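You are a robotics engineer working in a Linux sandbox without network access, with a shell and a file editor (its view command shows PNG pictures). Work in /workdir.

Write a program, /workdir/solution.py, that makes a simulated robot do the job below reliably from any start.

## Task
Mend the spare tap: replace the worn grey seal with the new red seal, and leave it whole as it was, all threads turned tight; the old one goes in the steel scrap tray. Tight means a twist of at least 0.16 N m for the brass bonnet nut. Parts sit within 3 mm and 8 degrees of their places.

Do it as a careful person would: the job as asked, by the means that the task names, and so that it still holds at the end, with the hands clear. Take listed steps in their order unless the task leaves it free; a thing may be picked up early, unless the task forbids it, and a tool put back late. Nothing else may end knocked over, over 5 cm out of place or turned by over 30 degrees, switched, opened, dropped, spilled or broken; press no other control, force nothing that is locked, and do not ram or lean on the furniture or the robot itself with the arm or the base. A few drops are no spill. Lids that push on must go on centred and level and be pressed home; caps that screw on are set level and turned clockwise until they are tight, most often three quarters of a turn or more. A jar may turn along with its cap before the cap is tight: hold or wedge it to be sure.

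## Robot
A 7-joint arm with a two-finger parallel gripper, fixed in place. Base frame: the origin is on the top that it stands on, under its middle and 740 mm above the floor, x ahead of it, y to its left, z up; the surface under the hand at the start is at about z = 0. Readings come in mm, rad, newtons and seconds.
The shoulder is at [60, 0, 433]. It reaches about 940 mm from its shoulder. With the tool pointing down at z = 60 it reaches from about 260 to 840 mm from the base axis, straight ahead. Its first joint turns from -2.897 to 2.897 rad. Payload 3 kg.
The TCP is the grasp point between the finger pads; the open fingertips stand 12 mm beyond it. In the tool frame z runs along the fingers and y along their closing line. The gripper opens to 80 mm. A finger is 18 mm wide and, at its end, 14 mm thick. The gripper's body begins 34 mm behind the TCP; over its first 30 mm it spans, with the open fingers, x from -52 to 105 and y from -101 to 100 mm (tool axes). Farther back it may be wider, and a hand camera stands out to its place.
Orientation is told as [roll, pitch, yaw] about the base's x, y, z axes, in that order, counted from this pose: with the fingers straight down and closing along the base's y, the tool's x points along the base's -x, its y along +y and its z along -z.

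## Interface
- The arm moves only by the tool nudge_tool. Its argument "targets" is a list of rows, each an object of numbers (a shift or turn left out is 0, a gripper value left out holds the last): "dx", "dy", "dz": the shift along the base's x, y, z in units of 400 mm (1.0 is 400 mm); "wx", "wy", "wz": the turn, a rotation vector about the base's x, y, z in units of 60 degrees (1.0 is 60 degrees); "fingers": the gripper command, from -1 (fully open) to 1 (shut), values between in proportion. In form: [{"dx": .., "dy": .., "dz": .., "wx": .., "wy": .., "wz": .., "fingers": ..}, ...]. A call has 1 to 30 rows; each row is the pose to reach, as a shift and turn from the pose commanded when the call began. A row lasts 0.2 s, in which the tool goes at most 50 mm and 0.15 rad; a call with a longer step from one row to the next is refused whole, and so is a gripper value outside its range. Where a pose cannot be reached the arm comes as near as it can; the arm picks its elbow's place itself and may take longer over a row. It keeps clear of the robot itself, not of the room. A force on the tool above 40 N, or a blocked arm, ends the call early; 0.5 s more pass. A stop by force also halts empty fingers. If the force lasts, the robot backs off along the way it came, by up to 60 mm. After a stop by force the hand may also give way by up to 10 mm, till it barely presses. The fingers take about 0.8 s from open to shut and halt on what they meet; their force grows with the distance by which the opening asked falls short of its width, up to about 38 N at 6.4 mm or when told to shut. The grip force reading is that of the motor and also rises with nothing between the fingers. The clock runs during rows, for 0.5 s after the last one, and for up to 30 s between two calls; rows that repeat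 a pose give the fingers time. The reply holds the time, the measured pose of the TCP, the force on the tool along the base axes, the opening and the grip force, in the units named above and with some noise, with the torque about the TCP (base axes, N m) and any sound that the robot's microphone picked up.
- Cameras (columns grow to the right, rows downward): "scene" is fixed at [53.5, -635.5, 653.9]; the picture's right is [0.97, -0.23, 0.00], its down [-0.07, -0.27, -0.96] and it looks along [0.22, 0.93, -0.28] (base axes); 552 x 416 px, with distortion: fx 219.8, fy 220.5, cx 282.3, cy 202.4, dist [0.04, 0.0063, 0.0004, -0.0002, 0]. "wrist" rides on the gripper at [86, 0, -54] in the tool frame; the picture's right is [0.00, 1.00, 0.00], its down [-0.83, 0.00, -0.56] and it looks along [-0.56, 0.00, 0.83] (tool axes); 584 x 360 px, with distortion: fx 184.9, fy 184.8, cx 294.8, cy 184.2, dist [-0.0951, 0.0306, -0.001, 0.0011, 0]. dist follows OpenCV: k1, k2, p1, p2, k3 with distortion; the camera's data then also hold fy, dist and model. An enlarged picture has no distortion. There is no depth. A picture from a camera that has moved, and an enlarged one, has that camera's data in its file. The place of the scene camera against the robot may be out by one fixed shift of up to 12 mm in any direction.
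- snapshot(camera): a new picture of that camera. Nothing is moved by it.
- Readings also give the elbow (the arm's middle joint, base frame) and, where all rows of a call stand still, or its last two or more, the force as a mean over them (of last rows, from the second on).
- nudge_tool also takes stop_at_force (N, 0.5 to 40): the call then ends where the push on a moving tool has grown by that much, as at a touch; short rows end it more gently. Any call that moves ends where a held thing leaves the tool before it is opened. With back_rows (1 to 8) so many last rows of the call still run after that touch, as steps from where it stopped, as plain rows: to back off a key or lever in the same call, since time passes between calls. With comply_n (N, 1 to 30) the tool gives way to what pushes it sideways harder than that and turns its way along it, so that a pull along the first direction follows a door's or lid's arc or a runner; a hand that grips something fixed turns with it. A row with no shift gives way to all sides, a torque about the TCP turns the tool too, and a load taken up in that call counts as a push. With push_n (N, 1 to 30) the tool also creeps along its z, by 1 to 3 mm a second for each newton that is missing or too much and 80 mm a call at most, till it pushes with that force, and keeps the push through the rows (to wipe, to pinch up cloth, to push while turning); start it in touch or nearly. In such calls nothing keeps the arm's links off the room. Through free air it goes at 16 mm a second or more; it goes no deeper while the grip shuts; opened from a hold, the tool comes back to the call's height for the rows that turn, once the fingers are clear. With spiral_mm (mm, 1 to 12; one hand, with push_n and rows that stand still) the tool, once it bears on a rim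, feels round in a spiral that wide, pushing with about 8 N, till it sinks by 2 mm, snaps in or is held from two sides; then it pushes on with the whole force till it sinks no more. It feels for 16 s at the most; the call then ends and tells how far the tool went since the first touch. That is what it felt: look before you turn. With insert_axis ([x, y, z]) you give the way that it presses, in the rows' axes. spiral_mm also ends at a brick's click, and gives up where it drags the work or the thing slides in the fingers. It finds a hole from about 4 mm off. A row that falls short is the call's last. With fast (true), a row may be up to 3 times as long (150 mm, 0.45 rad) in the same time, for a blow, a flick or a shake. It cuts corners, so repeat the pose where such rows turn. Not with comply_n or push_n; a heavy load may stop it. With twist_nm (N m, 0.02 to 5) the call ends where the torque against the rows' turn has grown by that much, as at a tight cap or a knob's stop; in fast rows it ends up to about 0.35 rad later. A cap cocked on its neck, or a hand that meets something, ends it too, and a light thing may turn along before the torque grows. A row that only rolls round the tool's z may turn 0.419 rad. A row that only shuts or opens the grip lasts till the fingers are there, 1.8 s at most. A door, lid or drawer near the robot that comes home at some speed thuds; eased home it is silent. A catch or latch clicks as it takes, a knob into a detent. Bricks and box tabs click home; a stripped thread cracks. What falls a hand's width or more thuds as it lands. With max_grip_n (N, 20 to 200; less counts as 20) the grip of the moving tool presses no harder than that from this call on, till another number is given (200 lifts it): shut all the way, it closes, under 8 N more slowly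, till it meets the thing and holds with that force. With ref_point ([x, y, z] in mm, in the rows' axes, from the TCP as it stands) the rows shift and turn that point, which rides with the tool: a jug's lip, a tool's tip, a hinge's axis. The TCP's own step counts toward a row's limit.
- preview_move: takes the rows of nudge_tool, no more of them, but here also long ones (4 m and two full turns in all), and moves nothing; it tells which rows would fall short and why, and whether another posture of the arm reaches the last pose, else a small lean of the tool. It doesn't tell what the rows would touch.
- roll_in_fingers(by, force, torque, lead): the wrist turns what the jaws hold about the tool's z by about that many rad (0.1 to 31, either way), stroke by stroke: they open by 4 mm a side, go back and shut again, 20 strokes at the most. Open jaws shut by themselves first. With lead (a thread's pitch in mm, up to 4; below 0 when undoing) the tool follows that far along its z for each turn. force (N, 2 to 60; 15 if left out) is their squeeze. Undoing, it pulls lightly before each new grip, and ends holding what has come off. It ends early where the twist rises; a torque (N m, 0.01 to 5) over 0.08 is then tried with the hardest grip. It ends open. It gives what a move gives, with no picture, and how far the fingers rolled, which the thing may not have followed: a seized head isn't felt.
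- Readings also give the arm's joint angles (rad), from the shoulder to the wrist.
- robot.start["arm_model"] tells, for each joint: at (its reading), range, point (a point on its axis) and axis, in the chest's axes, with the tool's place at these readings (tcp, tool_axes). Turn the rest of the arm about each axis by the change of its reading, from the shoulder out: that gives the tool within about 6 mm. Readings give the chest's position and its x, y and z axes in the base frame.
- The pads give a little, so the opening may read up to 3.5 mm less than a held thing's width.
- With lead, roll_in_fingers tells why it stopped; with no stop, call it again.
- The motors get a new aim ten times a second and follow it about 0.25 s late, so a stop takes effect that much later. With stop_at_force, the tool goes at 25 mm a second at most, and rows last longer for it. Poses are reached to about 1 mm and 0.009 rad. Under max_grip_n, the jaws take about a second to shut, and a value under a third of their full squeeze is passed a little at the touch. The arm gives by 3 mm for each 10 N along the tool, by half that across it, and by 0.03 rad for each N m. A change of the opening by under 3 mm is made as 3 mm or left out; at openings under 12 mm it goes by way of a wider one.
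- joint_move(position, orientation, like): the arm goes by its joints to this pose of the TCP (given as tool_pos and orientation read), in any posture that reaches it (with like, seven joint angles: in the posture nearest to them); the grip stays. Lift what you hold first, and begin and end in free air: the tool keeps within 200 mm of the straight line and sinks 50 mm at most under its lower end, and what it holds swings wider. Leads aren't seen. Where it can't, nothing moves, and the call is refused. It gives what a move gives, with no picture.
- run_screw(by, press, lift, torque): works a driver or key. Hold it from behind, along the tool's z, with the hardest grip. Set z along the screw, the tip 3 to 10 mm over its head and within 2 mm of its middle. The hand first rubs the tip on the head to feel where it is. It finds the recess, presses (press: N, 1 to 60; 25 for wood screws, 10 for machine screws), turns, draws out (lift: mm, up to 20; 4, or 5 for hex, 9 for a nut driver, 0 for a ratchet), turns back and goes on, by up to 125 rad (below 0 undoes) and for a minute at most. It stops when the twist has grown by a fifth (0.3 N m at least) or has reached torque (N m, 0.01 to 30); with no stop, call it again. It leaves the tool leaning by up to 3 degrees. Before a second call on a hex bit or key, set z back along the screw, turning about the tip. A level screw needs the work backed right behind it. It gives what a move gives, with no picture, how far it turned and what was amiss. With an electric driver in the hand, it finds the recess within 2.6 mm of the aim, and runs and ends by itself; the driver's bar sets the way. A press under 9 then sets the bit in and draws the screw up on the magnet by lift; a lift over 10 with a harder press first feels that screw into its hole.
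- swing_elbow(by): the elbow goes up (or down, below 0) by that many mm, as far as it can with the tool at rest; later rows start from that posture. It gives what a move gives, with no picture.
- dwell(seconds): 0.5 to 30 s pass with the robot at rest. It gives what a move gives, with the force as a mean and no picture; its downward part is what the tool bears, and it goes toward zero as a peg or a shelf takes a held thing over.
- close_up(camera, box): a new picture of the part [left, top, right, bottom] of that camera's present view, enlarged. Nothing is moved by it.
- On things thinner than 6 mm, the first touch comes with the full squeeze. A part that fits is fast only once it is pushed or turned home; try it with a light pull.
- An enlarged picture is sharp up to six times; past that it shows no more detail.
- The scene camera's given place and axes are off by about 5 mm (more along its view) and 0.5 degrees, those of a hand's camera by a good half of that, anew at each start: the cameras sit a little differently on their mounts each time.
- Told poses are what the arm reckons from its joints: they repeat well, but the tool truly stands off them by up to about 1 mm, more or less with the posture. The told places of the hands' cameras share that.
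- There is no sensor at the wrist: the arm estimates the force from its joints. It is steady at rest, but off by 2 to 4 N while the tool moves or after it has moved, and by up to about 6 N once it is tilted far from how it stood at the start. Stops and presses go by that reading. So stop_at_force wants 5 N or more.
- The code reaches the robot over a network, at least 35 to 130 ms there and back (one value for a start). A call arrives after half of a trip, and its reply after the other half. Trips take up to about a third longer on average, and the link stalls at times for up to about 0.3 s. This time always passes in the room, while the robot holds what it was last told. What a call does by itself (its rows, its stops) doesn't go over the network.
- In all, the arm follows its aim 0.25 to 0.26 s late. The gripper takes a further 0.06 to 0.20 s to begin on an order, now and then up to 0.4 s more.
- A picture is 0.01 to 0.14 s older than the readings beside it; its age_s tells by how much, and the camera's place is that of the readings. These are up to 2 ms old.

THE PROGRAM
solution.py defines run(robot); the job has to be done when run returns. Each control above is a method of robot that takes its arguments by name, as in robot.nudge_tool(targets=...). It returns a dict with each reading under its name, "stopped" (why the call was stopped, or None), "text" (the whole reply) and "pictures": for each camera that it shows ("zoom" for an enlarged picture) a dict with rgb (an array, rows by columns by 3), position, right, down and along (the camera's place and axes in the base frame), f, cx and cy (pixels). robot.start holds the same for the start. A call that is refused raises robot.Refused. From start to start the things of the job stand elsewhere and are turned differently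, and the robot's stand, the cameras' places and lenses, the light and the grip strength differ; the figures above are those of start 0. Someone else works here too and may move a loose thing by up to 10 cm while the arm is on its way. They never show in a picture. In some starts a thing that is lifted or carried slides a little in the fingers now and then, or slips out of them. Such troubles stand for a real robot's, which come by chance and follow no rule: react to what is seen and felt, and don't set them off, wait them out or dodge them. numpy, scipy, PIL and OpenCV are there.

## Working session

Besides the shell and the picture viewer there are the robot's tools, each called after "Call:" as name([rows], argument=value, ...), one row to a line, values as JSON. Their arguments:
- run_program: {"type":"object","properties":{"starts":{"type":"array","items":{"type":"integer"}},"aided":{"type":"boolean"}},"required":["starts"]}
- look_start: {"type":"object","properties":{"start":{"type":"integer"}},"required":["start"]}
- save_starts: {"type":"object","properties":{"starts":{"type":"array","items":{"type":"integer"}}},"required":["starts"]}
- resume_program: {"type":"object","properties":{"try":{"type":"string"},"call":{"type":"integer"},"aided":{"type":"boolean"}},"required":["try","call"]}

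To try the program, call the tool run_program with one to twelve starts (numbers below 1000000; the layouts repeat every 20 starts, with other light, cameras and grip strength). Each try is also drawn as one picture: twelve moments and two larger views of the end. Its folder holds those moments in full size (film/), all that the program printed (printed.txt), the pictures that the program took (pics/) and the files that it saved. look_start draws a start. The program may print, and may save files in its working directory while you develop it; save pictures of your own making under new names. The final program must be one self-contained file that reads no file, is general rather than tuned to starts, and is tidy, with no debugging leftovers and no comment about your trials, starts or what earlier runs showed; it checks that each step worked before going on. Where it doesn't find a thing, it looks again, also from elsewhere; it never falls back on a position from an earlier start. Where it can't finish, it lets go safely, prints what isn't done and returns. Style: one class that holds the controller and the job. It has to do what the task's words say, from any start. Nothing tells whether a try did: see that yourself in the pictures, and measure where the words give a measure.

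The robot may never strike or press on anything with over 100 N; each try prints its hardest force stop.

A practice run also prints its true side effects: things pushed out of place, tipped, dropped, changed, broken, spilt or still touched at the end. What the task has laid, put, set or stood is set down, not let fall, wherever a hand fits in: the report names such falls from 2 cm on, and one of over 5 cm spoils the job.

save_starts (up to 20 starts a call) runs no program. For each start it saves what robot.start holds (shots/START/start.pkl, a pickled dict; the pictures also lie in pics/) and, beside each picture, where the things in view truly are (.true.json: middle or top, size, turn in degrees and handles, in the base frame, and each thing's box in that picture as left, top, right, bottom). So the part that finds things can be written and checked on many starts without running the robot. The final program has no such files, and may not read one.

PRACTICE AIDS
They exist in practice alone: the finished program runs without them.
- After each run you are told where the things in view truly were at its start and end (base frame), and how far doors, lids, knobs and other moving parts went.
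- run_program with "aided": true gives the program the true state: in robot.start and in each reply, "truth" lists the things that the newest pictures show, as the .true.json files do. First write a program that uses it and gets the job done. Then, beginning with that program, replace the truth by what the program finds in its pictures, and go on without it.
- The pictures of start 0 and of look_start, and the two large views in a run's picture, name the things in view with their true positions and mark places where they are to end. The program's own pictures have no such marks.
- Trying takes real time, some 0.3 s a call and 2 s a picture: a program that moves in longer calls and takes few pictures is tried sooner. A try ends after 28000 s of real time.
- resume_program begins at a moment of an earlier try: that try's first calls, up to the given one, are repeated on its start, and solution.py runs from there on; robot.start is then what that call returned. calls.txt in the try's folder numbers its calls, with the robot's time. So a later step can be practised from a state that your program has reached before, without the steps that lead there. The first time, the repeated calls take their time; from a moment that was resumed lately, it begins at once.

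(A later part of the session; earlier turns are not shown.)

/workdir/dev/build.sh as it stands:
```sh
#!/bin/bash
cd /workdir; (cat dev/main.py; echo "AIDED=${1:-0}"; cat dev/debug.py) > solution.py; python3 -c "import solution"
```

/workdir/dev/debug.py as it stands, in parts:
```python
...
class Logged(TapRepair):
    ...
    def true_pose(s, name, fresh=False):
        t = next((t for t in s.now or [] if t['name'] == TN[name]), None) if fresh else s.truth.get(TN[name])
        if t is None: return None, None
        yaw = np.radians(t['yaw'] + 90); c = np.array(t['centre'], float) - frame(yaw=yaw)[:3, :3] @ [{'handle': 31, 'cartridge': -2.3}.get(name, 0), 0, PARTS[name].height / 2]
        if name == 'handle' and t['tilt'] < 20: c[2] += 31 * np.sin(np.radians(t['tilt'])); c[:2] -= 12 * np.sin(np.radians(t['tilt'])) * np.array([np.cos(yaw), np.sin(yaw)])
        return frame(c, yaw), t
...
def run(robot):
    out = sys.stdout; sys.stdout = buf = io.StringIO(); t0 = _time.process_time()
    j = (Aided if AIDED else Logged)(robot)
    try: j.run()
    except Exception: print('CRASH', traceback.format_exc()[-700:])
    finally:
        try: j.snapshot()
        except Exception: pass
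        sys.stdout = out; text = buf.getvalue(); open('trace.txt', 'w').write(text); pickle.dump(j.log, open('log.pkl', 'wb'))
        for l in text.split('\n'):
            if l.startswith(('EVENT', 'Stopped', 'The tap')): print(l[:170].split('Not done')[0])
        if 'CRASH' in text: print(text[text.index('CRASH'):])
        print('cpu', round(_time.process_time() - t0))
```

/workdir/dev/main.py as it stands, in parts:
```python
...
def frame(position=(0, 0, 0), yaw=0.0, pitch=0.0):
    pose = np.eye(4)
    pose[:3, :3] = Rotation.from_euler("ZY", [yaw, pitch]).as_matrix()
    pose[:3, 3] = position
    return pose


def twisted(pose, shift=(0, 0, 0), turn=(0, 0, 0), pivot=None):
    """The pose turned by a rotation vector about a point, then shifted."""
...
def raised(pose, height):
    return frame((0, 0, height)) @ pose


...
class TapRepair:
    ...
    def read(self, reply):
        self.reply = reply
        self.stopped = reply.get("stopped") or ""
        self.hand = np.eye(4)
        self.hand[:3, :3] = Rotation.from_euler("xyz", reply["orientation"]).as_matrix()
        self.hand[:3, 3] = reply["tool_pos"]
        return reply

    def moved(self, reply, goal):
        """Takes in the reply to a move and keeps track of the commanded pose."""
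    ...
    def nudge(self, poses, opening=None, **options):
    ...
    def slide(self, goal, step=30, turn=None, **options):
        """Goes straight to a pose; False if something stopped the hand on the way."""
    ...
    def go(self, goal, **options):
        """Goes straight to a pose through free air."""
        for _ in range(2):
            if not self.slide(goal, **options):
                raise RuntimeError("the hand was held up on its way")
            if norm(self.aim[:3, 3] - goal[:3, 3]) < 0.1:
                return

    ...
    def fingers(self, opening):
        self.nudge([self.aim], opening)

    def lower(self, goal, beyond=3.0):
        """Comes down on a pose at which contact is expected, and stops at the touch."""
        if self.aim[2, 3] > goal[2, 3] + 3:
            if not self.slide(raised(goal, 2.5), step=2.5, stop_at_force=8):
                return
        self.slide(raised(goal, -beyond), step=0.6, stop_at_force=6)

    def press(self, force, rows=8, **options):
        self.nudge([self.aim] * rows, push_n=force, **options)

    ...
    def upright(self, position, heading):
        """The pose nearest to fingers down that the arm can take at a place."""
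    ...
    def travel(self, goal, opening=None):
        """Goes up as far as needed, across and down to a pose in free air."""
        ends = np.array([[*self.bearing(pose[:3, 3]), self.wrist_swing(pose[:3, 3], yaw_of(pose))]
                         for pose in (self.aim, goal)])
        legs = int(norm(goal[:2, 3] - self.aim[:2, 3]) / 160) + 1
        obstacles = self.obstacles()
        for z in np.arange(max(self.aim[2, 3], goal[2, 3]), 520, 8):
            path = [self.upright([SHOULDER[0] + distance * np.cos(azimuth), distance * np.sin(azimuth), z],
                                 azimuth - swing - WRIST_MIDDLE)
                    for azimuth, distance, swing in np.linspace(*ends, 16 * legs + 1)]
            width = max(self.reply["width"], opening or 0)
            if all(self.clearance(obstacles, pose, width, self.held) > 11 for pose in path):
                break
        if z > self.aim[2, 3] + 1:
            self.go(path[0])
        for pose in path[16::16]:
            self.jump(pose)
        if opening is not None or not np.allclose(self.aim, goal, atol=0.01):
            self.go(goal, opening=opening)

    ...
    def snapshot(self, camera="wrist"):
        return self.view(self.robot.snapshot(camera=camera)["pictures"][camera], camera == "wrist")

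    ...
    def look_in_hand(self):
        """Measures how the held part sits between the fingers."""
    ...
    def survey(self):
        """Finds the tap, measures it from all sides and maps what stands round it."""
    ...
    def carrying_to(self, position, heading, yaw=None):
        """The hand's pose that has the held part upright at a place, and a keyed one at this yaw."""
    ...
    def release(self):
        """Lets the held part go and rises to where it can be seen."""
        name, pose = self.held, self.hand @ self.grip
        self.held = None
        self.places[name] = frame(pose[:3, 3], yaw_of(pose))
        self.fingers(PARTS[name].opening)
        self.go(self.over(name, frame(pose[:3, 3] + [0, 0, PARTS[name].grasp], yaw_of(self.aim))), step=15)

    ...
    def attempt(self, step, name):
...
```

```bash
cd /workdir && grep -l "stops so far" runs/*/*.txt; grep -h "passed its limit" runs/*/printed.txt runs/*/trace.txt | cut -c1-250; cut -c1-230 runs/019_start103/trace.txt | grep -E "press_seal_home/(press|lower)|put_on/lower|found" | head -24;  cut -c1-230 runs/019_start104/trace.txt | grep -E "press_seal_home/(press|lower)|put_on/lower|found" | head -8
./p dev/data.py 'take_off/pick/look_in_hand' 3 1 runs/019_start101 runs/019_start106 runs/019_start105
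```

```text
runs/009_start20/printed.txt
runs/011_start20/printed.txt
runs/014_start1/printed.txt
runs/014_start10/printed.txt
runs/014_start2/printed.txt
runs/015_start103/trace.txt
runs/015_start104/trace.txt
runs/017_start102/trace.txt
runs/018_start102/trace.txt
runs/019_start102/trace.txt
runs/019_start103/trace.txt
[20]  t 270.3 p [551.1, 64.8, 106.8] o [0.002, -0.009, 0.345] F [-2.6, 0.2, 8.1] T [-0.2, 0.0, 0.07] w 27.5 g 14.4 j7 0.377 stop stopped in row 2: the force on the tool passed its limit at  ['stops so far: 1, the hardest at 72 N']
[65] push t 323.4 p [550.6, 65.1, 105.3] o [0.0, 0.002, 0.349] F [-1.1, 1.1, 1.3] T [-0.25, -0.09, 0.2] w 26.5 g 4.6 j7 -0.213 stop stopped in row 3: the force on the tool passed its limit at  ['mean force: [-5.92, 0.46, 15.31]', 'stops so far: 1, th
!! 152.2 [505.2, 271.0, 151.7] [-0.004, 0.002, -1.623] F [0.0, -0.1, 1.4] w 43.8 g 35.8 q35 0.791 -0.881 ['stops so far: 1, the hardest at 46 N', 'stopped in row 2: the force on the tool passed its limit at 46 N (the ']
!! 153.3 [505.4, 270.4, 153.3] [-0.004, 0.002, -1.625] F [0.1, 0.7, 1.0] w 43.8 g 35.7 q35 0.796 -0.878 ['stops so far: 2, the hardest at 46 N', 'stopped in row 2: the force on the tool passed its limit at 46 N (the ']
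!! 154.2 [505.3, 270.8, 153.9] [0.005, 0.0, -1.663] F [2.7, 2.3, 0.4] w 43.2 g 33.2 q35 0.787 -0.88 ['stops so far: 3, the hardest at 48 N', 'stopped in row 2: the force on the tool passed its limit at 48 N (the ']
drift 154.2 [505.3, 270.8, 153.9] [0.005, 0.0, -1.663] F [2.7, 2.3, 0.4] w 43.2 g 33.2 q35 0.787 -0.88 ['stops so far: 3, the hardest at 48 N', 'stopped in row 2: the force on the tool passed its limit at 48 N (the ']
reset 156.3 [505.1, 270.8, 154.1] [0.014, 0.002, -1.696] F [2.6, 1.3, 1.8] w 42.9 g 33.0 q35 0.576 -0.663 ['stops so far: 4, the hardest at 48 N', 'stopped: the force on the tool passed its limit at 47 N (the readings ']
!! 157.3 [504.9, 270.8, 154.1] [0.017, 0.005, -1.752] F [3.7, 0.4, 1.5] w 42.9 g 32.8 q35 0.578 -0.674 ['stops so far: 5, the hardest at 48 N', 'stopped in row 2: the force on the tool passed its limit at 48 N (the ']
!! 160.6 [504.6, 271.0, 132.9] [-0.007, -0.003, -1.752] F [0.4, -0.2, 6.4] w 65.0 g 0.1 q35 0.55 -0.698 ['stops so far: 6, the hardest at 84 N', 'stopped in row 2: the force on the tool passed its limit at 84 N (the ']
!! 171.9 [504.4, 271.8, 138.4] [0.0, -0.003, -2.34] F [0.0, -2.1, 2.4] w 44.5 g 37.3 q35 0.054 -0.07 ['stops so far: 7, the hardest at 84 N', 'stopped in row 6: the force on the tool passed its limit at 58 N (the ']
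pulled 171.9 [504.4, 271.8, 138.4] [0.0, -0.003, -2.34] F [0.0, -2.1, 2.4] w 44.5 g 37.3 q35 0.054 -0.07 ['stops so far: 7, the hardest at 84 N', 'stopped in row 6: the force on the tool passed its limit at 58 N (the ']
!! 174.3 [502.5, 270.0, 150.3] [-0.003, -0.017, -2.342] F [1.3, -1.0, 2.6] w 44.2 g 36.2 q35 0.065 -0.073 ['stops so far: 8, the hardest at 84 N', 'stopped in row 1: the force on the tool passed its limit at 45 N (the ']
!! 175.2 [502.4, 270.1, 150.1] [0.002, -0.009, -2.368] F [2.9, -1.6, 1.8] w 44.2 g 35.6 q35 0.063 -0.08 ['stops so far: 9, the hardest at 84 N', 'stopped in row 2: the force on the tool passed its limit at 55 N (the ']
!! 176.1 [502.2, 270.2, 149.8] [0.016, 0.004, -2.391] F [1.7, -0.2, 2.5] w 44.2 g 36.5 q35 0.049 -0.098 ['stops so far: 10, the hardest at 84 N', 'stopped in row 2: the force on the tool passed its limit at 52 N (the ']
!! 179.7 [504.0, 270.3, 132.8] [-0.01, 0.0, -2.389] F [1.0, 0.1, 3.1] w 47.4 g 0.0 q35 0.079 -0.08 ['stops so far: 11, the hardest at 84 N', 'stopped in row 2: the force on the tool passed its limit at 64 N (the ']
!! 183.6 [505.1, 272.3, 141.7] [0.0, 0.005, -2.342] F [1.9, -0.8, 2.8] w 44.2 g 30.8 q35 0.089 -0.11 ['stops so far: 12, the hardest at 84 N', 'stopped in row 2: the force on the tool passed its limit at 49 N (the ']
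!! 191.9 [508.8, 276.3, 141.9] [0.0, -0.012, -2.368] F [4.0, 3.4, 0.0] w 44.2 g 31.0 q35 0.094 -0.119 ['stops so far: 13, the hardest at 84 N', 'stopped in row 2: the force on the tool passed its limit at 52 N (the ']
!! 192.8 [509.5, 276.6, 141.6] [-0.002, -0.024, -2.393] F [2.0, -0.1, 0.9] w 44.2 g 30.6 q35 0.093 -0.115 ['stops so far: 14, the hardest at 84 N', 'stopped in row 2: the force on the tool passed its limit at 53 N (the ']
!! 193.7 [516.8, 283.5, 141.5] [-0.002, -0.019, -2.389] F [11.6, 9.4, -0.6] w 41.9 g 21.6 q35 0.103 -0.124 ['stops so far: 15, the hardest at 84 N', 'stopped in row 2: the force on the tool passed its limit at 56 N (the ']
!! 198.6 [528.3, 293.2, 122.5] [0.0, 0.002, -2.388] F [-1.0, 0.7, 5.2] w 36.2 g 0.0 q35 0.108 -0.155 ['stops so far: 16, the hardest at 84 N', 'stopped in row 2: the force on the tool passed its limit at 48 N (the ']
!! 212.4 [524.6, 290.8, 141.8] [0.003, 0.021, -2.382] F [2.5, 2.1, -0.2] w 25.9 g 2.8 q35 0.138 -0.175 ['heard: thud', 'stops so far: 17, the hardest at 84 N', 'stopped in row 5: the force on the tool passed its limit at 44 N (the ']
!! 213.8 [525.0, 292.8, 141.3] [0.009, 0.037, -2.353] F [3.1, 2.5, 1.2] w 21.8 g 2.5 q35 0.141 -0.194 ['stops so far: 18, the hardest at 84 N', 'stopped in row 1: the force on the tool passed its limit at 47 N (the ']
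!! 233.7 [526.4, 293.8, 122.8] [0.0, 0.019, -2.348] F [1.7, 1.8, -0.4] w 14.4 g 0.3 q35 0.157 -0.225 ['stops so far: 19, the hardest at 84 N', 'stopped in row 4: the force on the tool passed its limit at 57 N (the ']
!! 240.2 [415.3, 355.0, 104.7] [-0.009, 0.001, -2.339] F [-1.5, 0.9, 0.6] w 51.5 g 0.2 q35 0.175 -0.307 ['stops so far: 20, the hardest at 84 N', 'stopped in row 6: the force on the tool passed its limit at 51 N (the ']
!! 241.8 [415.2, 356.9, 37.2] [0.026, 0.002, -2.334] F [0.0, -0.2, 1.9] w 51.2 g 0.0 q35 0.058 -0.386 ['stops so far: 21, the hardest at 84 N', 'stopped in row 4: the force on the tool passed its limit at 71 N (the ']
!! 139.8 [114.3, -399.6, 146.9] [-0.004, 0.002, 2.799] F [1.1, 0.5, 0.6] w 44.5 g 36.4 q35 0.691 -0.859 ['stops so far: 1, the hardest at 40 N', 'stopped in row 6: the force on the tool passed its limit at 40 N (the ']
pulled 139.8 [114.3, -399.6, 146.9] [-0.004, 0.002, 2.799] F [1.1, 0.5, 0.6] w 44.5 g 36.4 q35 0.691 -0.859 ['stops so far: 1, the hardest at 40 N', 'stopped in row 6: the force on the tool passed its limit at 40 N (the ']
!! 140.9 [113.9, -399.3, 152.0] [0.0, 0.0, 2.798] F [-1.4, 2.2, 4.4] w 44.4 g 36.4 q35 0.716 -0.831 ['stops so far: 2, the hardest at 53 N', 'stopped in row 3: the force on the tool passed its limit at 53 N (the ']
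!! 142.1 [113.3, -399.4, 154.7] [0.0, 0.002, 2.798] F [-0.5, 1.9, 2.2] w 44.0 g 35.3 q35 0.756 -0.845 ['out of reach, approached as far as the arm can: row 2 (row 2: joint 1,', 'stops so far: 3, the hardest at 53 N', 'stopped in row 2: the force on t
!! 143.3 [118.8, -402.8, 155.1] [-0.012, -0.016, 2.55] F [7.3, -2.5, 0.3] w 42.9 g 30.5 q35 0.726 -0.768 ['stops so far: 4, the hardest at 53 N', 'stopped in row 4: the force on the tool passed its limit at 44 N (the ']
drift 143.3 [118.8, -402.8, 155.1] [-0.012, -0.016, 2.55] F [7.3, -2.5, 0.3] w 42.9 g 30.5 q35 0.726 -0.768 ['stops so far: 4, the hardest at 53 N', 'stopped in row 4: the force on the tool passed its limit at 44 N (the ']
reset 145.9 [119.5, -405.9, 154.2] [-0.035, -0.038, 2.3] F [3.3, -0.7, -0.5] w 43.0 g 30.7 q35 0.592 -0.543 ['stops so far: 5, the hardest at 53 N', 'stopped: the force on the tool passed its limit at 52 N (the readings ']
!! 147.1 [120.0, -408.9, 153.4] [-0.003, -0.023, 2.121] F [0.7, 3.2, 0.9] w 42.9 g 30.7 q35 0.515 -0.56 ['stops so far: 6, the hardest at 53 N', 'stopped in row 3: the force on the tool passed its limit at 51 N (the ']
!! 150.3 [119.8, -409.8, 133.1] [0.005, 0.012, 2.121] F [0.0, 1.9, 5.4] w 64.9 g 0.1 q35 0.389 -0.695 ['stops so far: 7, the hardest at 113 N', 'stopped in row 2: the force on the tool passed its limit at 113 N (the']
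!! 165.9 [114.5, -398.8, 138.6] [0.0, 0.01, -1.22] F [0.4, 2.1, 2.3] w 44.5 g 36.7 q35 -0.03 0.038 ['stops so far: 8, the hardest at 113 N', 'stopped in row 6: the force on the tool passed its limit at 54 N (the ']
pulled 165.9 [114.5, -398.8, 138.6] [0.0, 0.01, -1.22] F [0.4, 2.1, 2.3] w 44.5 g 36.7 q35 -0.03 0.038 ['stops so far: 8, the hardest at 113 N', 'stopped in row 6: the force on the tool passed its limit at 54 N (the ']
!! 167.1 [113.8, -397.2, 145.1] [0.002, 0.007, -1.22] F [-0.9, 2.7, -0.2] w 43.9 g 34.3 q35 -0.03 0.042 ['stops so far: 9, the hardest at 113 N', 'stopped in row 2: the force on the tool passed its limit at 52 N (the ']
!! 168.4 [113.6, -396.9, 148.8] [0.0, 0.012, -1.218] F [-1.0, 1.0, -0.2] w 43.8 g 33.6 q35 -0.042 0.037 ['stops so far: 10, the hardest at 113 N', 'stopped in row 1: the force on the tool passed its limit at 40 N (the ']
!! 169.3 [113.5, -397.0, 148.6] [0.005, 0.011, -1.191] F [1.5, 1.4, 0.8] w 43.8 g 34.1 q35 -0.026 0.045 ['stops so far: 11, the hardest at 113 N', 'stopped in row 2: the force on the tool passed its limit at 57 N (the ']
!! 170.2 [113.0, -395.8, 147.8] [0.012, 0.0, -1.168] F [2.0, 3.0, 2.0] w 43.8 g 34.4 q35 -0.002 0.063 ['stops so far: 12, the hardest at 113 N', 'stopped in row 2: the force on the tool passed its limit at 62 N (the ']
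!! 173.8 [113.0, -396.4, 132.9] [-0.002, -0.002, -1.169] F [-0.6, 0.5, 6.2] w 46.8 g 0.0 q35 -0.023 0.045 ['stops so far: 13, the hardest at 113 N', 'stopped in row 2: the force on the tool passed its limit at 65 N (the ']
!! 177.3 [114.5, -399.3, 137.9] [0.0, -0.004, -1.224] F [-1.3, 2.6, 1.7] w 43.9 g 29.8 q35 -0.031 0.066 ['stops so far: 14, the hardest at 113 N', 'stopped in row 2: the force on the tool passed its limit at 57 N (the ']
!! 188.4 [82.2, -323.1, 123.4] [-0.028, -0.047, 0.171] F [-0.3, 0.4, 1.2] w 24.3 g 0.0 q35 0.103 -0.482 ['stops so far: 15, the hardest at 113 N', 'stopped in row 9: the force on the tool passed its limit at 72 N (the ']
!! 214.6 [160.7, -383.8, 140.7] [0.0, 0.004, -1.77] F [6.3, 2.8, 1.2] w 26.0 g 3.2 q35 -0.22 0.367 ['stops so far: 16, the hardest at 113 N', 'stopped in row 10: the force on the tool passed its limit at 48 N (the']
drift 214.6 [160.7, -383.8, 140.7] [0.0, 0.004, -1.77] F [6.3, 2.8, 1.2] w 26.0 g 3.2 q35 -0.22 0.367 ['stops so far: 16, the hardest at 113 N', 'stopped in row 10: the force on the tool passed its limit at 48 N (the']
!! 216.8 [159.9, -379.7, 140.8] [-0.01, 0.004, -1.613] F [5.5, 2.6, 1.8] w 25.9 g 2.3 q35 -0.22 0.307 ['stops so far: 17, the hardest at 113 N', 'stopped in row 3: the force on the tool passed its limit at 65 N (the ']
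!! 232.9 [162.1, -379.2, 126.8] [-0.019, -0.01, -1.609] F [5.3, 4.8, 2.6] w 13.6 g 0.1 q35 -0.188 0.344 ['stops so far: 18, the hardest at 113 N', 'stopped in row 2: the force on the tool passed its limit at 57 N (the ']
!! 234.8 [156.6, -380.3, 136.9] [0.004, 0.01, -1.562] F [0.4, 0.6, 1.5] w 4.8 g 0.1 q35 -0.168 0.335 ['stops so far: 19, the hardest at 113 N', 'stopped in row 2: the force on the tool passed its limit at 50 N (the ']
drift 234.8 [156.6, -380.3, 136.9] [0.004, 0.01, -1.562] F [0.4, 0.6, 1.5] w 4.8 g 0.1 q35 -0.168 0.335 ['stops so far: 19, the hardest at 113 N', 'stopped in row 2: the force on the tool passed its limit at 50 N (the ']
!! 236.6 [148.0, -376.3, 136.9] [0.001, 0.005, -1.525] F [0.7, 2.8, 3.8] w 0.0 g 0.1 q35 -0.168 0.326 ['stops so far: 20, the hardest at 113 N', 'stopped in row 2: the force on the tool passed its limit at 50 N (the ']
!! 237.6 [147.5, -376.4, 137.6] [0.0, 0.011, -1.515] F [3.1, 2.8, 3.2] w 0.0 g 0.0 q35 -0.173 0.319 ['stops so far: 21, the hardest at 113 N', 'stopped in row 1: the force on the tool passed its limit at 48 N (the ']
!! 238.6 [151.7, -376.9, 131.4] [-0.009, 0.0, -1.511] F [1.6, 3.4, 4.4] w 0.0 g 0.0 q35 -0.166 0.33 ['stops so far: 22, the hardest at 113 N', 'stopped in row 3: the force on the tool passed its limit at 40 N (the ']
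!! 240.5 [154.6, -377.7, 127.3] [-0.011, -0.01, -1.511] F [0.6, 2.9, 5.1] w 0.0 g 0.0 q35 -0.154 0.342 ['stops so far: 23, the hardest at 113 N', 'stopped in row 3: the force on the tool passed its limit at 65 N (the ']
!! 146.9 [292.7, -272.2, 141.2] [0.0, -0.005, -3.046] F [-1.5, 1.4, 12.3] w 44.6 g 42.3 q35 0.595 -0.925 ['stops so far: 1, the hardest at 47 N', 'stopped in row 5: the force on the tool passed its limit at 47 N (the ']
pulled 146.9 [292.7, -272.2, 141.2] [0.0, -0.005, -3.046] F [-1.5, 1.4, 12.3] w 44.6 g 42.3 q35 0.595 -0.925 ['stops so far: 1, the hardest at 47 N', 'stopped in row 5: the force on the tool passed its limit at 47 N (the ']
!! 148.0 [291.8, -272.4, 149.7] [0.0, -0.004, -3.046] F [-1.8, 0.9, 5.9] w 44.6 g 41.6 q35 0.672 -0.866 ['stops so far: 2, the hardest at 69 N', 'stopped in row 3: the force on the tool passed its limit at 69 N (the ']
!! 149.1 [291.6, -272.3, 153.5] [-0.002, -0.005, -3.046] F [-2.1, 0.4, 1.6] w 44.6 g 41.4 q35 0.714 -0.826 ['stops so far: 3, the hardest at 69 N', 'stopped in row 2: the force on the tool passed its limit at 62 N (the ']
!! 150.3 [287.3, -271.9, 153.7] [-0.021, -0.005, 3.016] F [0.0, 0.6, 1.8] w 43.6 g 37.1 q35 0.71 -0.733 ['stops so far: 4, the hardest at 69 N', 'stopped in row 4: the force on the tool passed its limit at 49 N (the ']
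drift 150.3 [287.3, -271.9, 153.7] [-0.021, -0.005, 3.016] F [0.0, 0.6, 1.8] w 43.6 g 37.1 q35 0.71 -0.733 ['stops so far: 4, the hardest at 69 N', 'stopped in row 4: the force on the tool passed its limit at 49 N (the ']
reset 152.8 [286.5, -271.0, 153.3] [-0.035, -0.004, 2.9] F [3.5, 2.5, -0.6] w 43.6 g 36.9 q35 0.49 -0.394 ['stops so far: 5, the hardest at 69 N', 'stopped: the force on the tool passed its limit at 47 N (the readings ']
!! 153.8 [286.7, -270.5, 153.1] [-0.031, 0.004, 2.816] F [4.1, 0.8, -0.2] w 43.6 g 37.6 q35 0.487 -0.417 ['stops so far: 6, the hardest at 69 N', 'stopped in row 3: the force on the tool passed its limit at 46 N (the ']
!! 157.7 [287.6, -271.0, 132.8] [-0.012, 0.009, 2.815] F [-0.8, -3.1, 2.2] w 64.4 g 0.1 q35 0.264 -0.62 ['stops so far: 7, the hardest at 98 N', 'stopped in row 2: the force on the tool passed its limit at 98 N (the ']
!! 175.8 [293.3, -271.8, 137.5] [0.0, 0.005, -0.436] F [-3.2, 1.5, 7.2] w 44.6 g 42.2 q35 0.307 -0.646 ['stops so far: 8, the hardest at 98 N', 'stopped in row 6: the force on the tool passed its limit at 49 N (the ']
pulled 175.8 [293.3, -271.8, 137.5] [0.0, 0.005, -0.436] F [-3.2, 1.5, 7.2] w 44.6 g 42.2 q35 0.307 -0.646 ['stops so far: 8, the hardest at 98 N', 'stopped in row 6: the force on the tool passed its limit at 49 N (the ']
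!! 176.9 [292.3, -271.8, 140.9] [0.0, 0.01, -0.436] F [-0.2, -0.1, 2.4] w 44.6 g 42.4 q35 0.337 -0.613 ['stops so far: 9, the hardest at 98 N', 'stopped in row 2: the force on the tool passed its limit at 55 N (the ']
!! 178.1 [291.4, -271.4, 143.7] [0.002, 0.012, -0.438] F [0.7, 2.4, 4.1] w 44.6 g 41.8 q35 0.363 -0.583 ['stops so far: 10, the hardest at 98 N', 'stopped in row 1: the force on the tool passed its limit at 56 N (the ']
!! 179.0 [294.4, -272.6, 143.8] [0.007, 0.024, -0.459] F [3.6, 0.4, -0.8] w 44.2 g 41.6 q35 0.379 -0.553 ['stops so far: 11, the hardest at 98 N', 'stopped in row 2: the force on the tool passed its limit at 49 N (the ']
drift 179.0 [294.4, -272.6, 143.8] [0.007, 0.024, -0.459] F [3.6, 0.4, -0.8] w 44.2 g 41.6 q35 0.379 -0.553 ['stops so far: 11, the hardest at 98 N', 'stopped in row 2: the force on the tool passed its limit at 49 N (the ']
reset 180.8 [296.2, -273.4, 143.4] [0.009, 0.035, -0.471] F [1.5, 0.5, -2.4] w 43.9 g 39.0 q35 0.387 -0.532 ['stops so far: 12, the hardest at 98 N', 'stopped: the force on the tool passed its limit at 46 N (the readings ']
!! 181.7 [303.0, -277.4, 139.3] [0.005, 0.037, -0.494] F [2.6, 1.8, -2.0] w 43.9 g 39.8 q35 0.358 -0.546 ['stops so far: 13, the hardest at 98 N', 'stopped in row 2: the force on the tool passed its limit at 84 N (the ']
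!! 184.8 [303.6, -277.0, 132.6] [0.004, -0.002, -0.487] F [0.9, 1.8, 5.3] w 46.9 g 0.0 q35 0.278 -0.625 ['stops so far: 14, the hardest at 116 N', 'stopped in row 1: the force on the tool passed its limit at 116 N (the']
!! 188.9 [295.6, -272.9, 142.4] [-0.002, -0.004, -0.44] F [1.8, -0.6, 2.6] w 43.9 g 34.4 q35 0.321 -0.6 ['stops so far: 15, the hardest at 116 N', 'stopped in row 1: the force on the tool passed its limit at 41 N (the ']
!! 189.9 [295.7, -273.2, 141.3] [0.0, -0.005, -0.44] F [-0.1, 1.0, 3.5] w 43.9 g 34.9 q35 0.316 -0.6 ['stops so far: 16, the hardest at 116 N', 'stopped in row 3: the force on the tool passed its limit at 59 N (the ']
!! 197.0 [295.8, -273.2, 138.6] [-0.002, -0.009, -0.441] F [-0.4, -0.6, 0.9] w 43.9 g 34.9 q35 0.283 -0.625 ['stops so far: 17, the hardest at 116 N', 'stopped in row 2: the force on the tool passed its limit at 49 N (the ']
!! 198.7 [279.6, -265.1, 136.6] [-0.003, -0.025, -0.454] F [-15.1, 5.8, 1.8] w 41.6 g 42.8 q35 0.572 -1.121 ['stops so far: 18, the hardest at 116 N', 'stopped in row 3: the force on the tool passed its limit at 45 N (the ']
!! 201.0 [234.6, -223.6, 34.5] [-0.004, 0.002, -0.445] F [1.0, 0.4, 3.5] w 24.4 g 0.1 q35 0.356 -2.051 ['stops so far: 19, the hardest at 134 N', 'stopped in row 3: the force on the tool passed its limit at 134 N (the']
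!! 227.8 [263.2, -269.0, 140.7] [0.009, 0.018, -0.302] F [-2.0, 1.7, 4.6] w 25.1 g 0.2 q35 -0.845 -2.128 ['stops so far: 20, the hardest at 134 N', 'stopped in row 16: the force on the tool passed its limit at 81 N (the']
drift 227.8 [263.2, -269.0, 140.7] [0.009, 0.018, -0.302] F [-2.0, 1.7, 4.6] w 25.1 g 0.2 q35 -0.845 -2.128 ['stops so far: 20, the hardest at 134 N', 'stopped in row 16: the force on the tool passed its limit at 81 N (the']
!! 230.0 [266.1, -261.8, 139.1] [0.011, 0.021, -0.351] F [-5.3, 1.8, 2.5] w 17.5 g 1.2 q35 -0.775 -2.199 ['stops so far: 21, the hardest at 134 N', 'stopped in row 2: the force on the tool passed its limit at 55 N (the ']
!! 406.9 [165.0, -450.3, 138.7] [0.002, 0.002, -1.222] F [0.7, -1.4, -0.4] w 44.7 g 38.7 q35 -0.047 0.072 ['stops so far: 1, the hardest at 41 N', 'stopped in row 14: the force on the tool passed its limit at 41 N (the']
!! 534.2 [46.9, -614.9, 12.4] [0.0, 0.004, -0.231] F [0.7, 2.6, 3.5] w 60.1 g 0.5 q35 0.04 -0.099 ['stops so far: 1, the hardest at 54 N', 'stopped in row 3: the force on the tool passed its limit at 54 N (the ']
326 put_on/press_seal_home/press [293.8, -274.2, 131.8] F [-0.4, -0.5, 4.2] w 15.8 0.6 q [0.0, 0.04, -0.46] stops so far: 1, the hardest at 59 N stopped in row 3: the force on the tool passed its limit at 59 N (the readings are from after the stop); 
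327 put_on/press_seal_home/press [295.0, -275.1, 131.8] F [1.0, -0.5, 6.2] w 15.8 0.1 q [0.0, 0.04, -0.46] stops so far: 2, the hardest at 83 N stopped in row 4: the force on the tool passed its limit at 83 N (the readings are from after the stop); t
326 put_on/press_seal_home/go/slide [293.6, -273.1, 113.4] F [0.9, 0.5, 1.7] w 15.9 0.0 q [0.0, 0.01, -0.44] stops so far: 1, the hardest at 76 N stopped in row 2: the force on the tool passed its limit at 76 N (the readings are from after the stop);
359 put_on/press_seal_home/press [165.1, -451.1, 126.8] F [1.1, 0.8, 1.0] w 16.5 0.1 q [-0.01, 0.03, -0.14] stops so far: 1, the hardest at 40 N stopped in row 2: the force on the tool passed its limit at 40 N (the readings are from after the stop); 
EVENT found new seal [187.0, -259.0, 5.0] yaw 55.0 tilt 0 was [186.0, -259.0, 15.0] 55
339 put_on/lower/slide [165.3, -450.5, 123.1] F [1.2, -0.8, 1.6] w 26.4 2.7 q [-0.0, 0.02, -0.13]
342 put_on/lower/slide [165.4, -450.7, 119.8] F [0.6, -1.8, 5.6] w 26.4 2.8 q [-0.0, 0.02, -0.13]
347 put_on/press_seal_home/lower/slide [165.3, -451.0, 131.4] F [0.0, -0.6, 2.5] w 16.5 0.1 q [-0.01, 0.02, -0.13]
350 put_on/press_seal_home/lower/slide [165.3, -450.7, 129.3] F [-0.9, -0.6, 3.8] w 16.5 0.0 q [-0.01, 0.02, -0.13] stopped in row 10: the force on the tool changed by as much as was asked; the commanded pose now lies on the row's
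352 put_on/press_seal_home/press [165.3, -451.2, 128.1] F [-1.4, 4.0, 21.7] w 16.5 0.0 q [-0.01, 0.03, -0.13]
356 put_on/press_seal_home/press [165.4, -451.4, 127.9] F [-1.7, 4.8, 24.5] w 16.5 0.0 q [-0.01, 0.03, -0.13]
358 put_on/press_seal_home/press [165.4, -451.6, 127.6] F [-2.2, 8.0, 32.7] w 16.5 0.1 q [-0.01, 0.03, -0.13]
359 put_on/press_seal_home/press [165.1, -451.1, 126.8] F [1.1, 0.8, 1.0] w 16.5 0.1 q [-0.01, 0.03, -0.14] stops so far: 1, the hardest at 40 N stopped in row 2: the force on the tool passed its limit at 40 N (the readings are fr
EVENT found new seal [165.0, -451.0, 108.0] yaw 89.0 tilt 0 was [165.0, -450.0, 92.0] -160
388 put_on/lower/slide [165.4, -451.1, 110.2] F [1.6, -0.9, 0.9] w 28.1 9.3 q [-0.02, 0.04, -0.15] stops so far: 1, the hardest at 40 N
389 put_on/lower/slide [165.4, -451.1, 110.2] F [1.6, -0.6, 2.2] w 28.1 9.5 q [-0.02, 0.04, -0.15] stops so far: 1, the hardest at 40 N stopped in row 4: the force on the tool changed by as much as was asked; the commanded pose no
395 put_on/press_seal_home/lower/slide [165.3, -450.4, 135.1] F [0.7, -0.8, 2.3] w 15.9 0.0 q [-0.03, 0.05, -0.15] stops so far: 1, the hardest at 40 N
397 put_on/press_seal_home/lower/slide [165.2, -450.2, 129.7] F [1.1, -0.9, 3.1] w 15.9 0.1 q [-0.03, 0.05, -0.15] stops so far: 1, the hardest at 40 N
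400 put_on/press_seal_home/press [165.5, -450.9, 128.5] F [-1.0, 2.8, 20.0] w 15.9 0.4 q [-0.03, 0.05, -0.15] stops so far: 1, the hardest at 40 N
403 put_on/press_seal_home/press [165.5, -451.1, 128.3] F [-1.4, 4.8, 25.7] w 15.9 0.1 q [-0.03, 0.05, -0.15] stops so far: 1, the hardest at 40 N
406 put_on/press_seal_home/press [165.6, -451.2, 128.1] F [-1.8, 6.1, 29.0] w 15.9 0.1 q [-0.03, 0.05, -0.15] stops so far: 1, the hardest at 40 N
409 put_on/press_seal_home/press [165.5, -451.6, 128.0] F [-1.8, 6.2, 30.7] w 15.9 0.2 q [-0.03, 0.05, -0.15] stops so far: 1, the hardest at 40 N
EVENT found new seal [165.0, -451.0, 112.0] yaw 89.0 tilt 8 was [165.0, -450.0, 92.0] -160
439 put_on/lower/slide [165.3, -450.5, 106.2] F [0.3, 0.0, 1.0] w 27.8 11.6 q [-0.02, 0.05, -0.16] stops so far: 1, the hardest at 40 N
441 put_on/lower/slide [165.2, -450.5, 105.0] F [-0.1, -0.4, 2.5] w 27.8 11.8 q [-0.02, 0.05, -0.16] stops so far: 1, the hardest at 40 N stopped in row 8: the force on the tool changed by as much as was asked; the commanded pose 
447 put_on/press_seal_home/lower/slide [165.0, -450.5, 133.6] F [0.5, -0.2, 3.2] w 15.9 0.1 q [-0.03, 0.05, -0.15] stops so far: 1, the hardest at 40 N
450 put_on/press_seal_home/lower/slide [165.4, -450.1, 128.8] F [1.3, -0.8, 3.3] w 15.9 0.1 q [-0.03, 0.05, -0.15] stops so far: 1, the hardest at 40 N stopped in row 10: the force on the tool changed by as much as was asked; the 
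453 put_on/press_seal_home/press [165.2, -450.4, 125.1] F [-0.1, 6.0, 20.5] w 15.9 0.0 q [-0.03, 0.06, -0.15] stops so far: 1, the hardest at 40 N
305 put_on/lower/slide [165.4, -500.8, 124.1] F [1.5, 0.0, 0.7] w 25.9 2.2 q [0.01, -0.02, -0.13]
307 put_on/lower/slide [165.4, -500.9, 121.3] F [0.5, 1.0, 2.4] w 25.9 2.8 q [0.01, -0.02, -0.13] stopped in row 10: the force on the tool changed by as much as was asked; the commanded pose now lies on the row's line, as far alon
313 put_on/press_seal_home/lower/slide [165.3, -500.7, 131.4] F [0.7, 2.4, 3.1] w 15.9 0.1 q [0.0, -0.01, -0.13]
315 put_on/press_seal_home/lower/slide [165.3, -500.8, 130.5] F [0.5, 2.6, 3.7] w 15.9 0.1 q [0.0, -0.0, -0.13] stopped in row 7: the force on the tool changed by as much as was asked; the commanded pose now lies on the row's line
318 put_on/press_seal_home/press [165.4, -501.2, 125.8] F [-1.1, 4.2, 20.2] w 15.9 0.1 q [0.0, -0.0, -0.13]
321 put_on/press_seal_home/press [165.4, -501.2, 114.1] F [-1.1, 5.5, 20.7] w 15.9 0.0 q [-0.0, -0.0, -0.13]
343 put_on/lower/slide [165.2, -500.9, 142.8] F [1.4, 0.9, -1.6] w 26.7 31.1 q [-0.01, 0.01, -0.15] stopped in row 8: the force on the tool changed by as much as was asked; the commanded pose now lies on the row's line, as far alo
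372 put_on/lower/slide [164.6, -500.0, 173.1] F [0.6, 1.0, 0.0] w 44.9 31.1 q [-0.05, 0.04, -0.17]
```

View /workdir/pics/g.png

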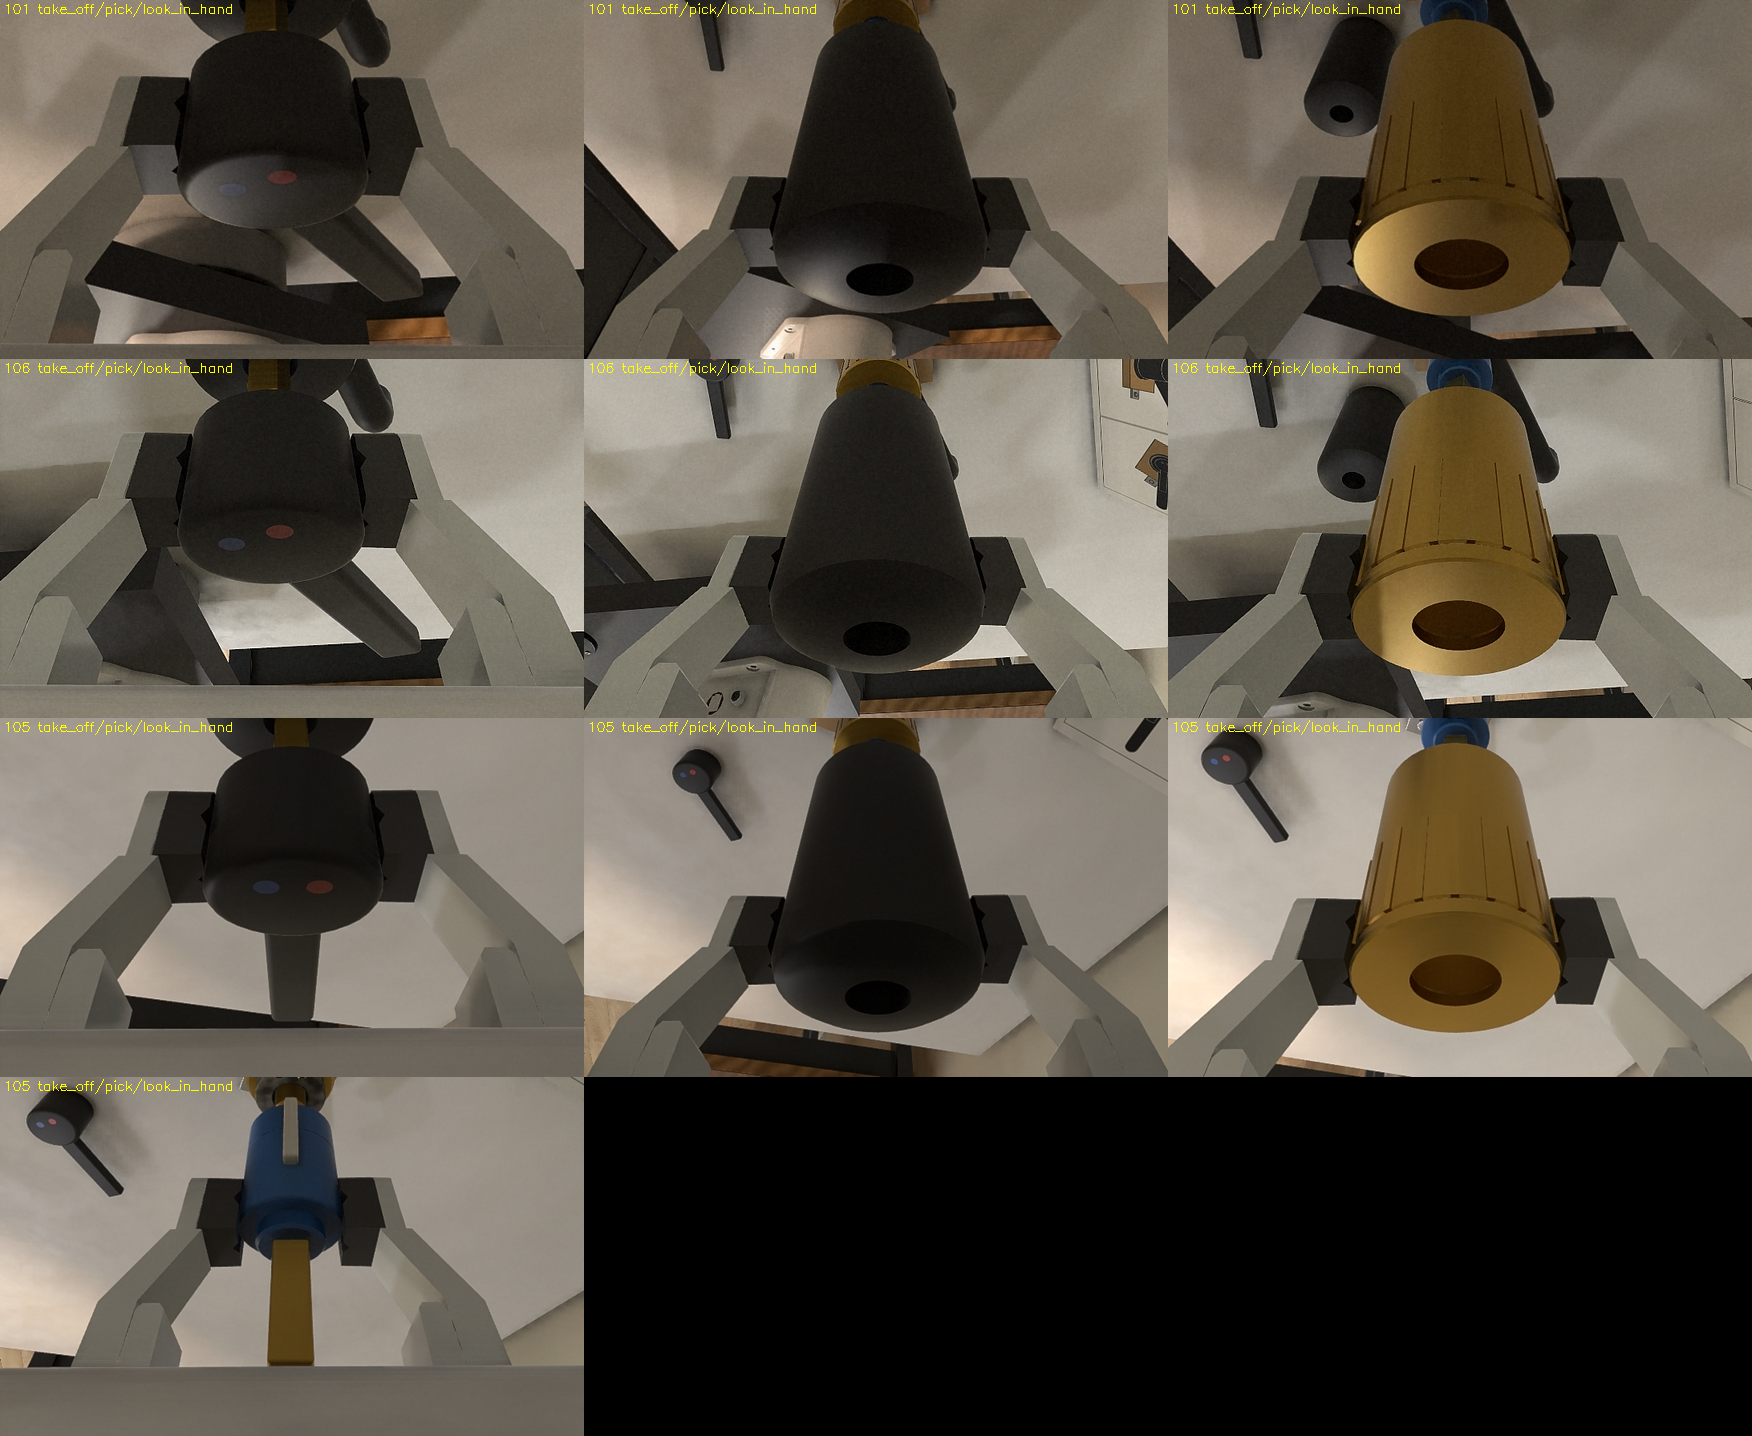

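```bash
cd /workdir && python3 - <<'E'
s=open('dev/main.py').read()
s=s.replace('''        """Goes up as far as needed, across and down to a pose in free air."""
''','''        """Goes up as far as needed, across and down to a pose in free air."""
        if abs(self.reply["joint angles"][2]) > 0.25:
            self.moved(self.robot.swing_elbow(by=300), self.aim)
''')
open('dev/main.py','w').write(s)
E
cat > dev/x1.py <<'E'

class X(Aided):
    def trial(s, how):
        c = s.tap[:2, 3]; out = []
        def rec(): 
            F = np.array(s.reply['wrist_force']); out.append(f"{s.hand[2,3]:.1f}/{F[2]:.0f}/{norm(F[:2]):.0f}" + ('!' + s.stopped.split('limit at')[1][:5] if 'limit at' in s.stopped else '') + ('snd' if 'heard' in s.reply['text'] else ''))
        s.release(); s.fingers(16)
        s.lower(s.upright([*c, 129], s.heading), 4); rec(); base = s.aim.copy(); F0 = np.array(s.reply['wrist_force'])
        if how == 'plain':
            for f in (14, 20, 26, 30):
                s.press(f, rows=12); rec()
                if s.stopped or s.hand[2, 3] < 114.5: break
        if how == 'comply':
            for f in (14, 20, 26, 30):
                s.press(f, rows=12, comply_n=3); rec()
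                if s.stopped or s.hand[2, 3] < 114.5: break
        if how == 'twist':
            for f in (14, 20, 26, 30):
                s.nudge([twisted(s.aim, turn=[0, 0, a]) for a in (0, 0, .05, .1, .05, 0, -.05, -.1, -.05, 0, 0, 0)], push_n=f); rec()
                if s.stopped or s.hand[2, 3] < 114.5: break
        if how == 'steps':
            for k in range(24):
                F = np.array(s.reply['wrist_force'])
                if F[2] > 33 or s.stopped and k or s.hand[2, 3] < 114.5 and F[2] > 12: break
                d = np.r_[0.1 * F[:2] * (k > 0), -2.0]
                s.nudge([twisted(s.aim, d * j / 4) for j in range(1, 5)]); rec()
        s.nudge([raised(s.aim, 1.0 * j) for j in range(1, 16)]); rec()
        s.go(s.upright([*c, 150], s.heading), step=8); s.fingers(37); s.snapshot(); T, t = s.true_pose('new seal', True)
        print('EVENT', how, *out, '->', t['centre'][2], t['tilt'])
        s.places['new seal'] = T
        s.go(s.upright([*c, T[2, 3] + 14.5], s.heading), step=4); s.fingers(23); s.held, s.grip = 'new seal', frame([0, 0, -14.5]); s.places.pop('new seal')
        s.slide(s.upright([*c, 137], s.heading), step=2); s.fingers(26)
    def run(s):
        s.survey()
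        for n in ('handle', 'shroud', 'nut', 'cartridge'): s.attempt(s.take_off, n)
        s.attempt(s.scrap, 'old seal'); s.attempt(s.pick, 'new seal'); c = s.tap[:2, 3]
        s.travel(s.carrying_to(np.r_[c, 123], s.heading))
        for how in ('plain', 'comply', 'twist', 'steps') * 3:
            s.look_in_hand()
            s.lower(s.carrying_to(np.r_[c, 108], s.heading)); s.trial(how)
Aided = X
E
sed -i 's/print(l\[:170\]/print(l[:260]/' dev/debug.py; dev/build.sh 1; cat dev/x1.py >> solution.py
```

```text
(no output)
```

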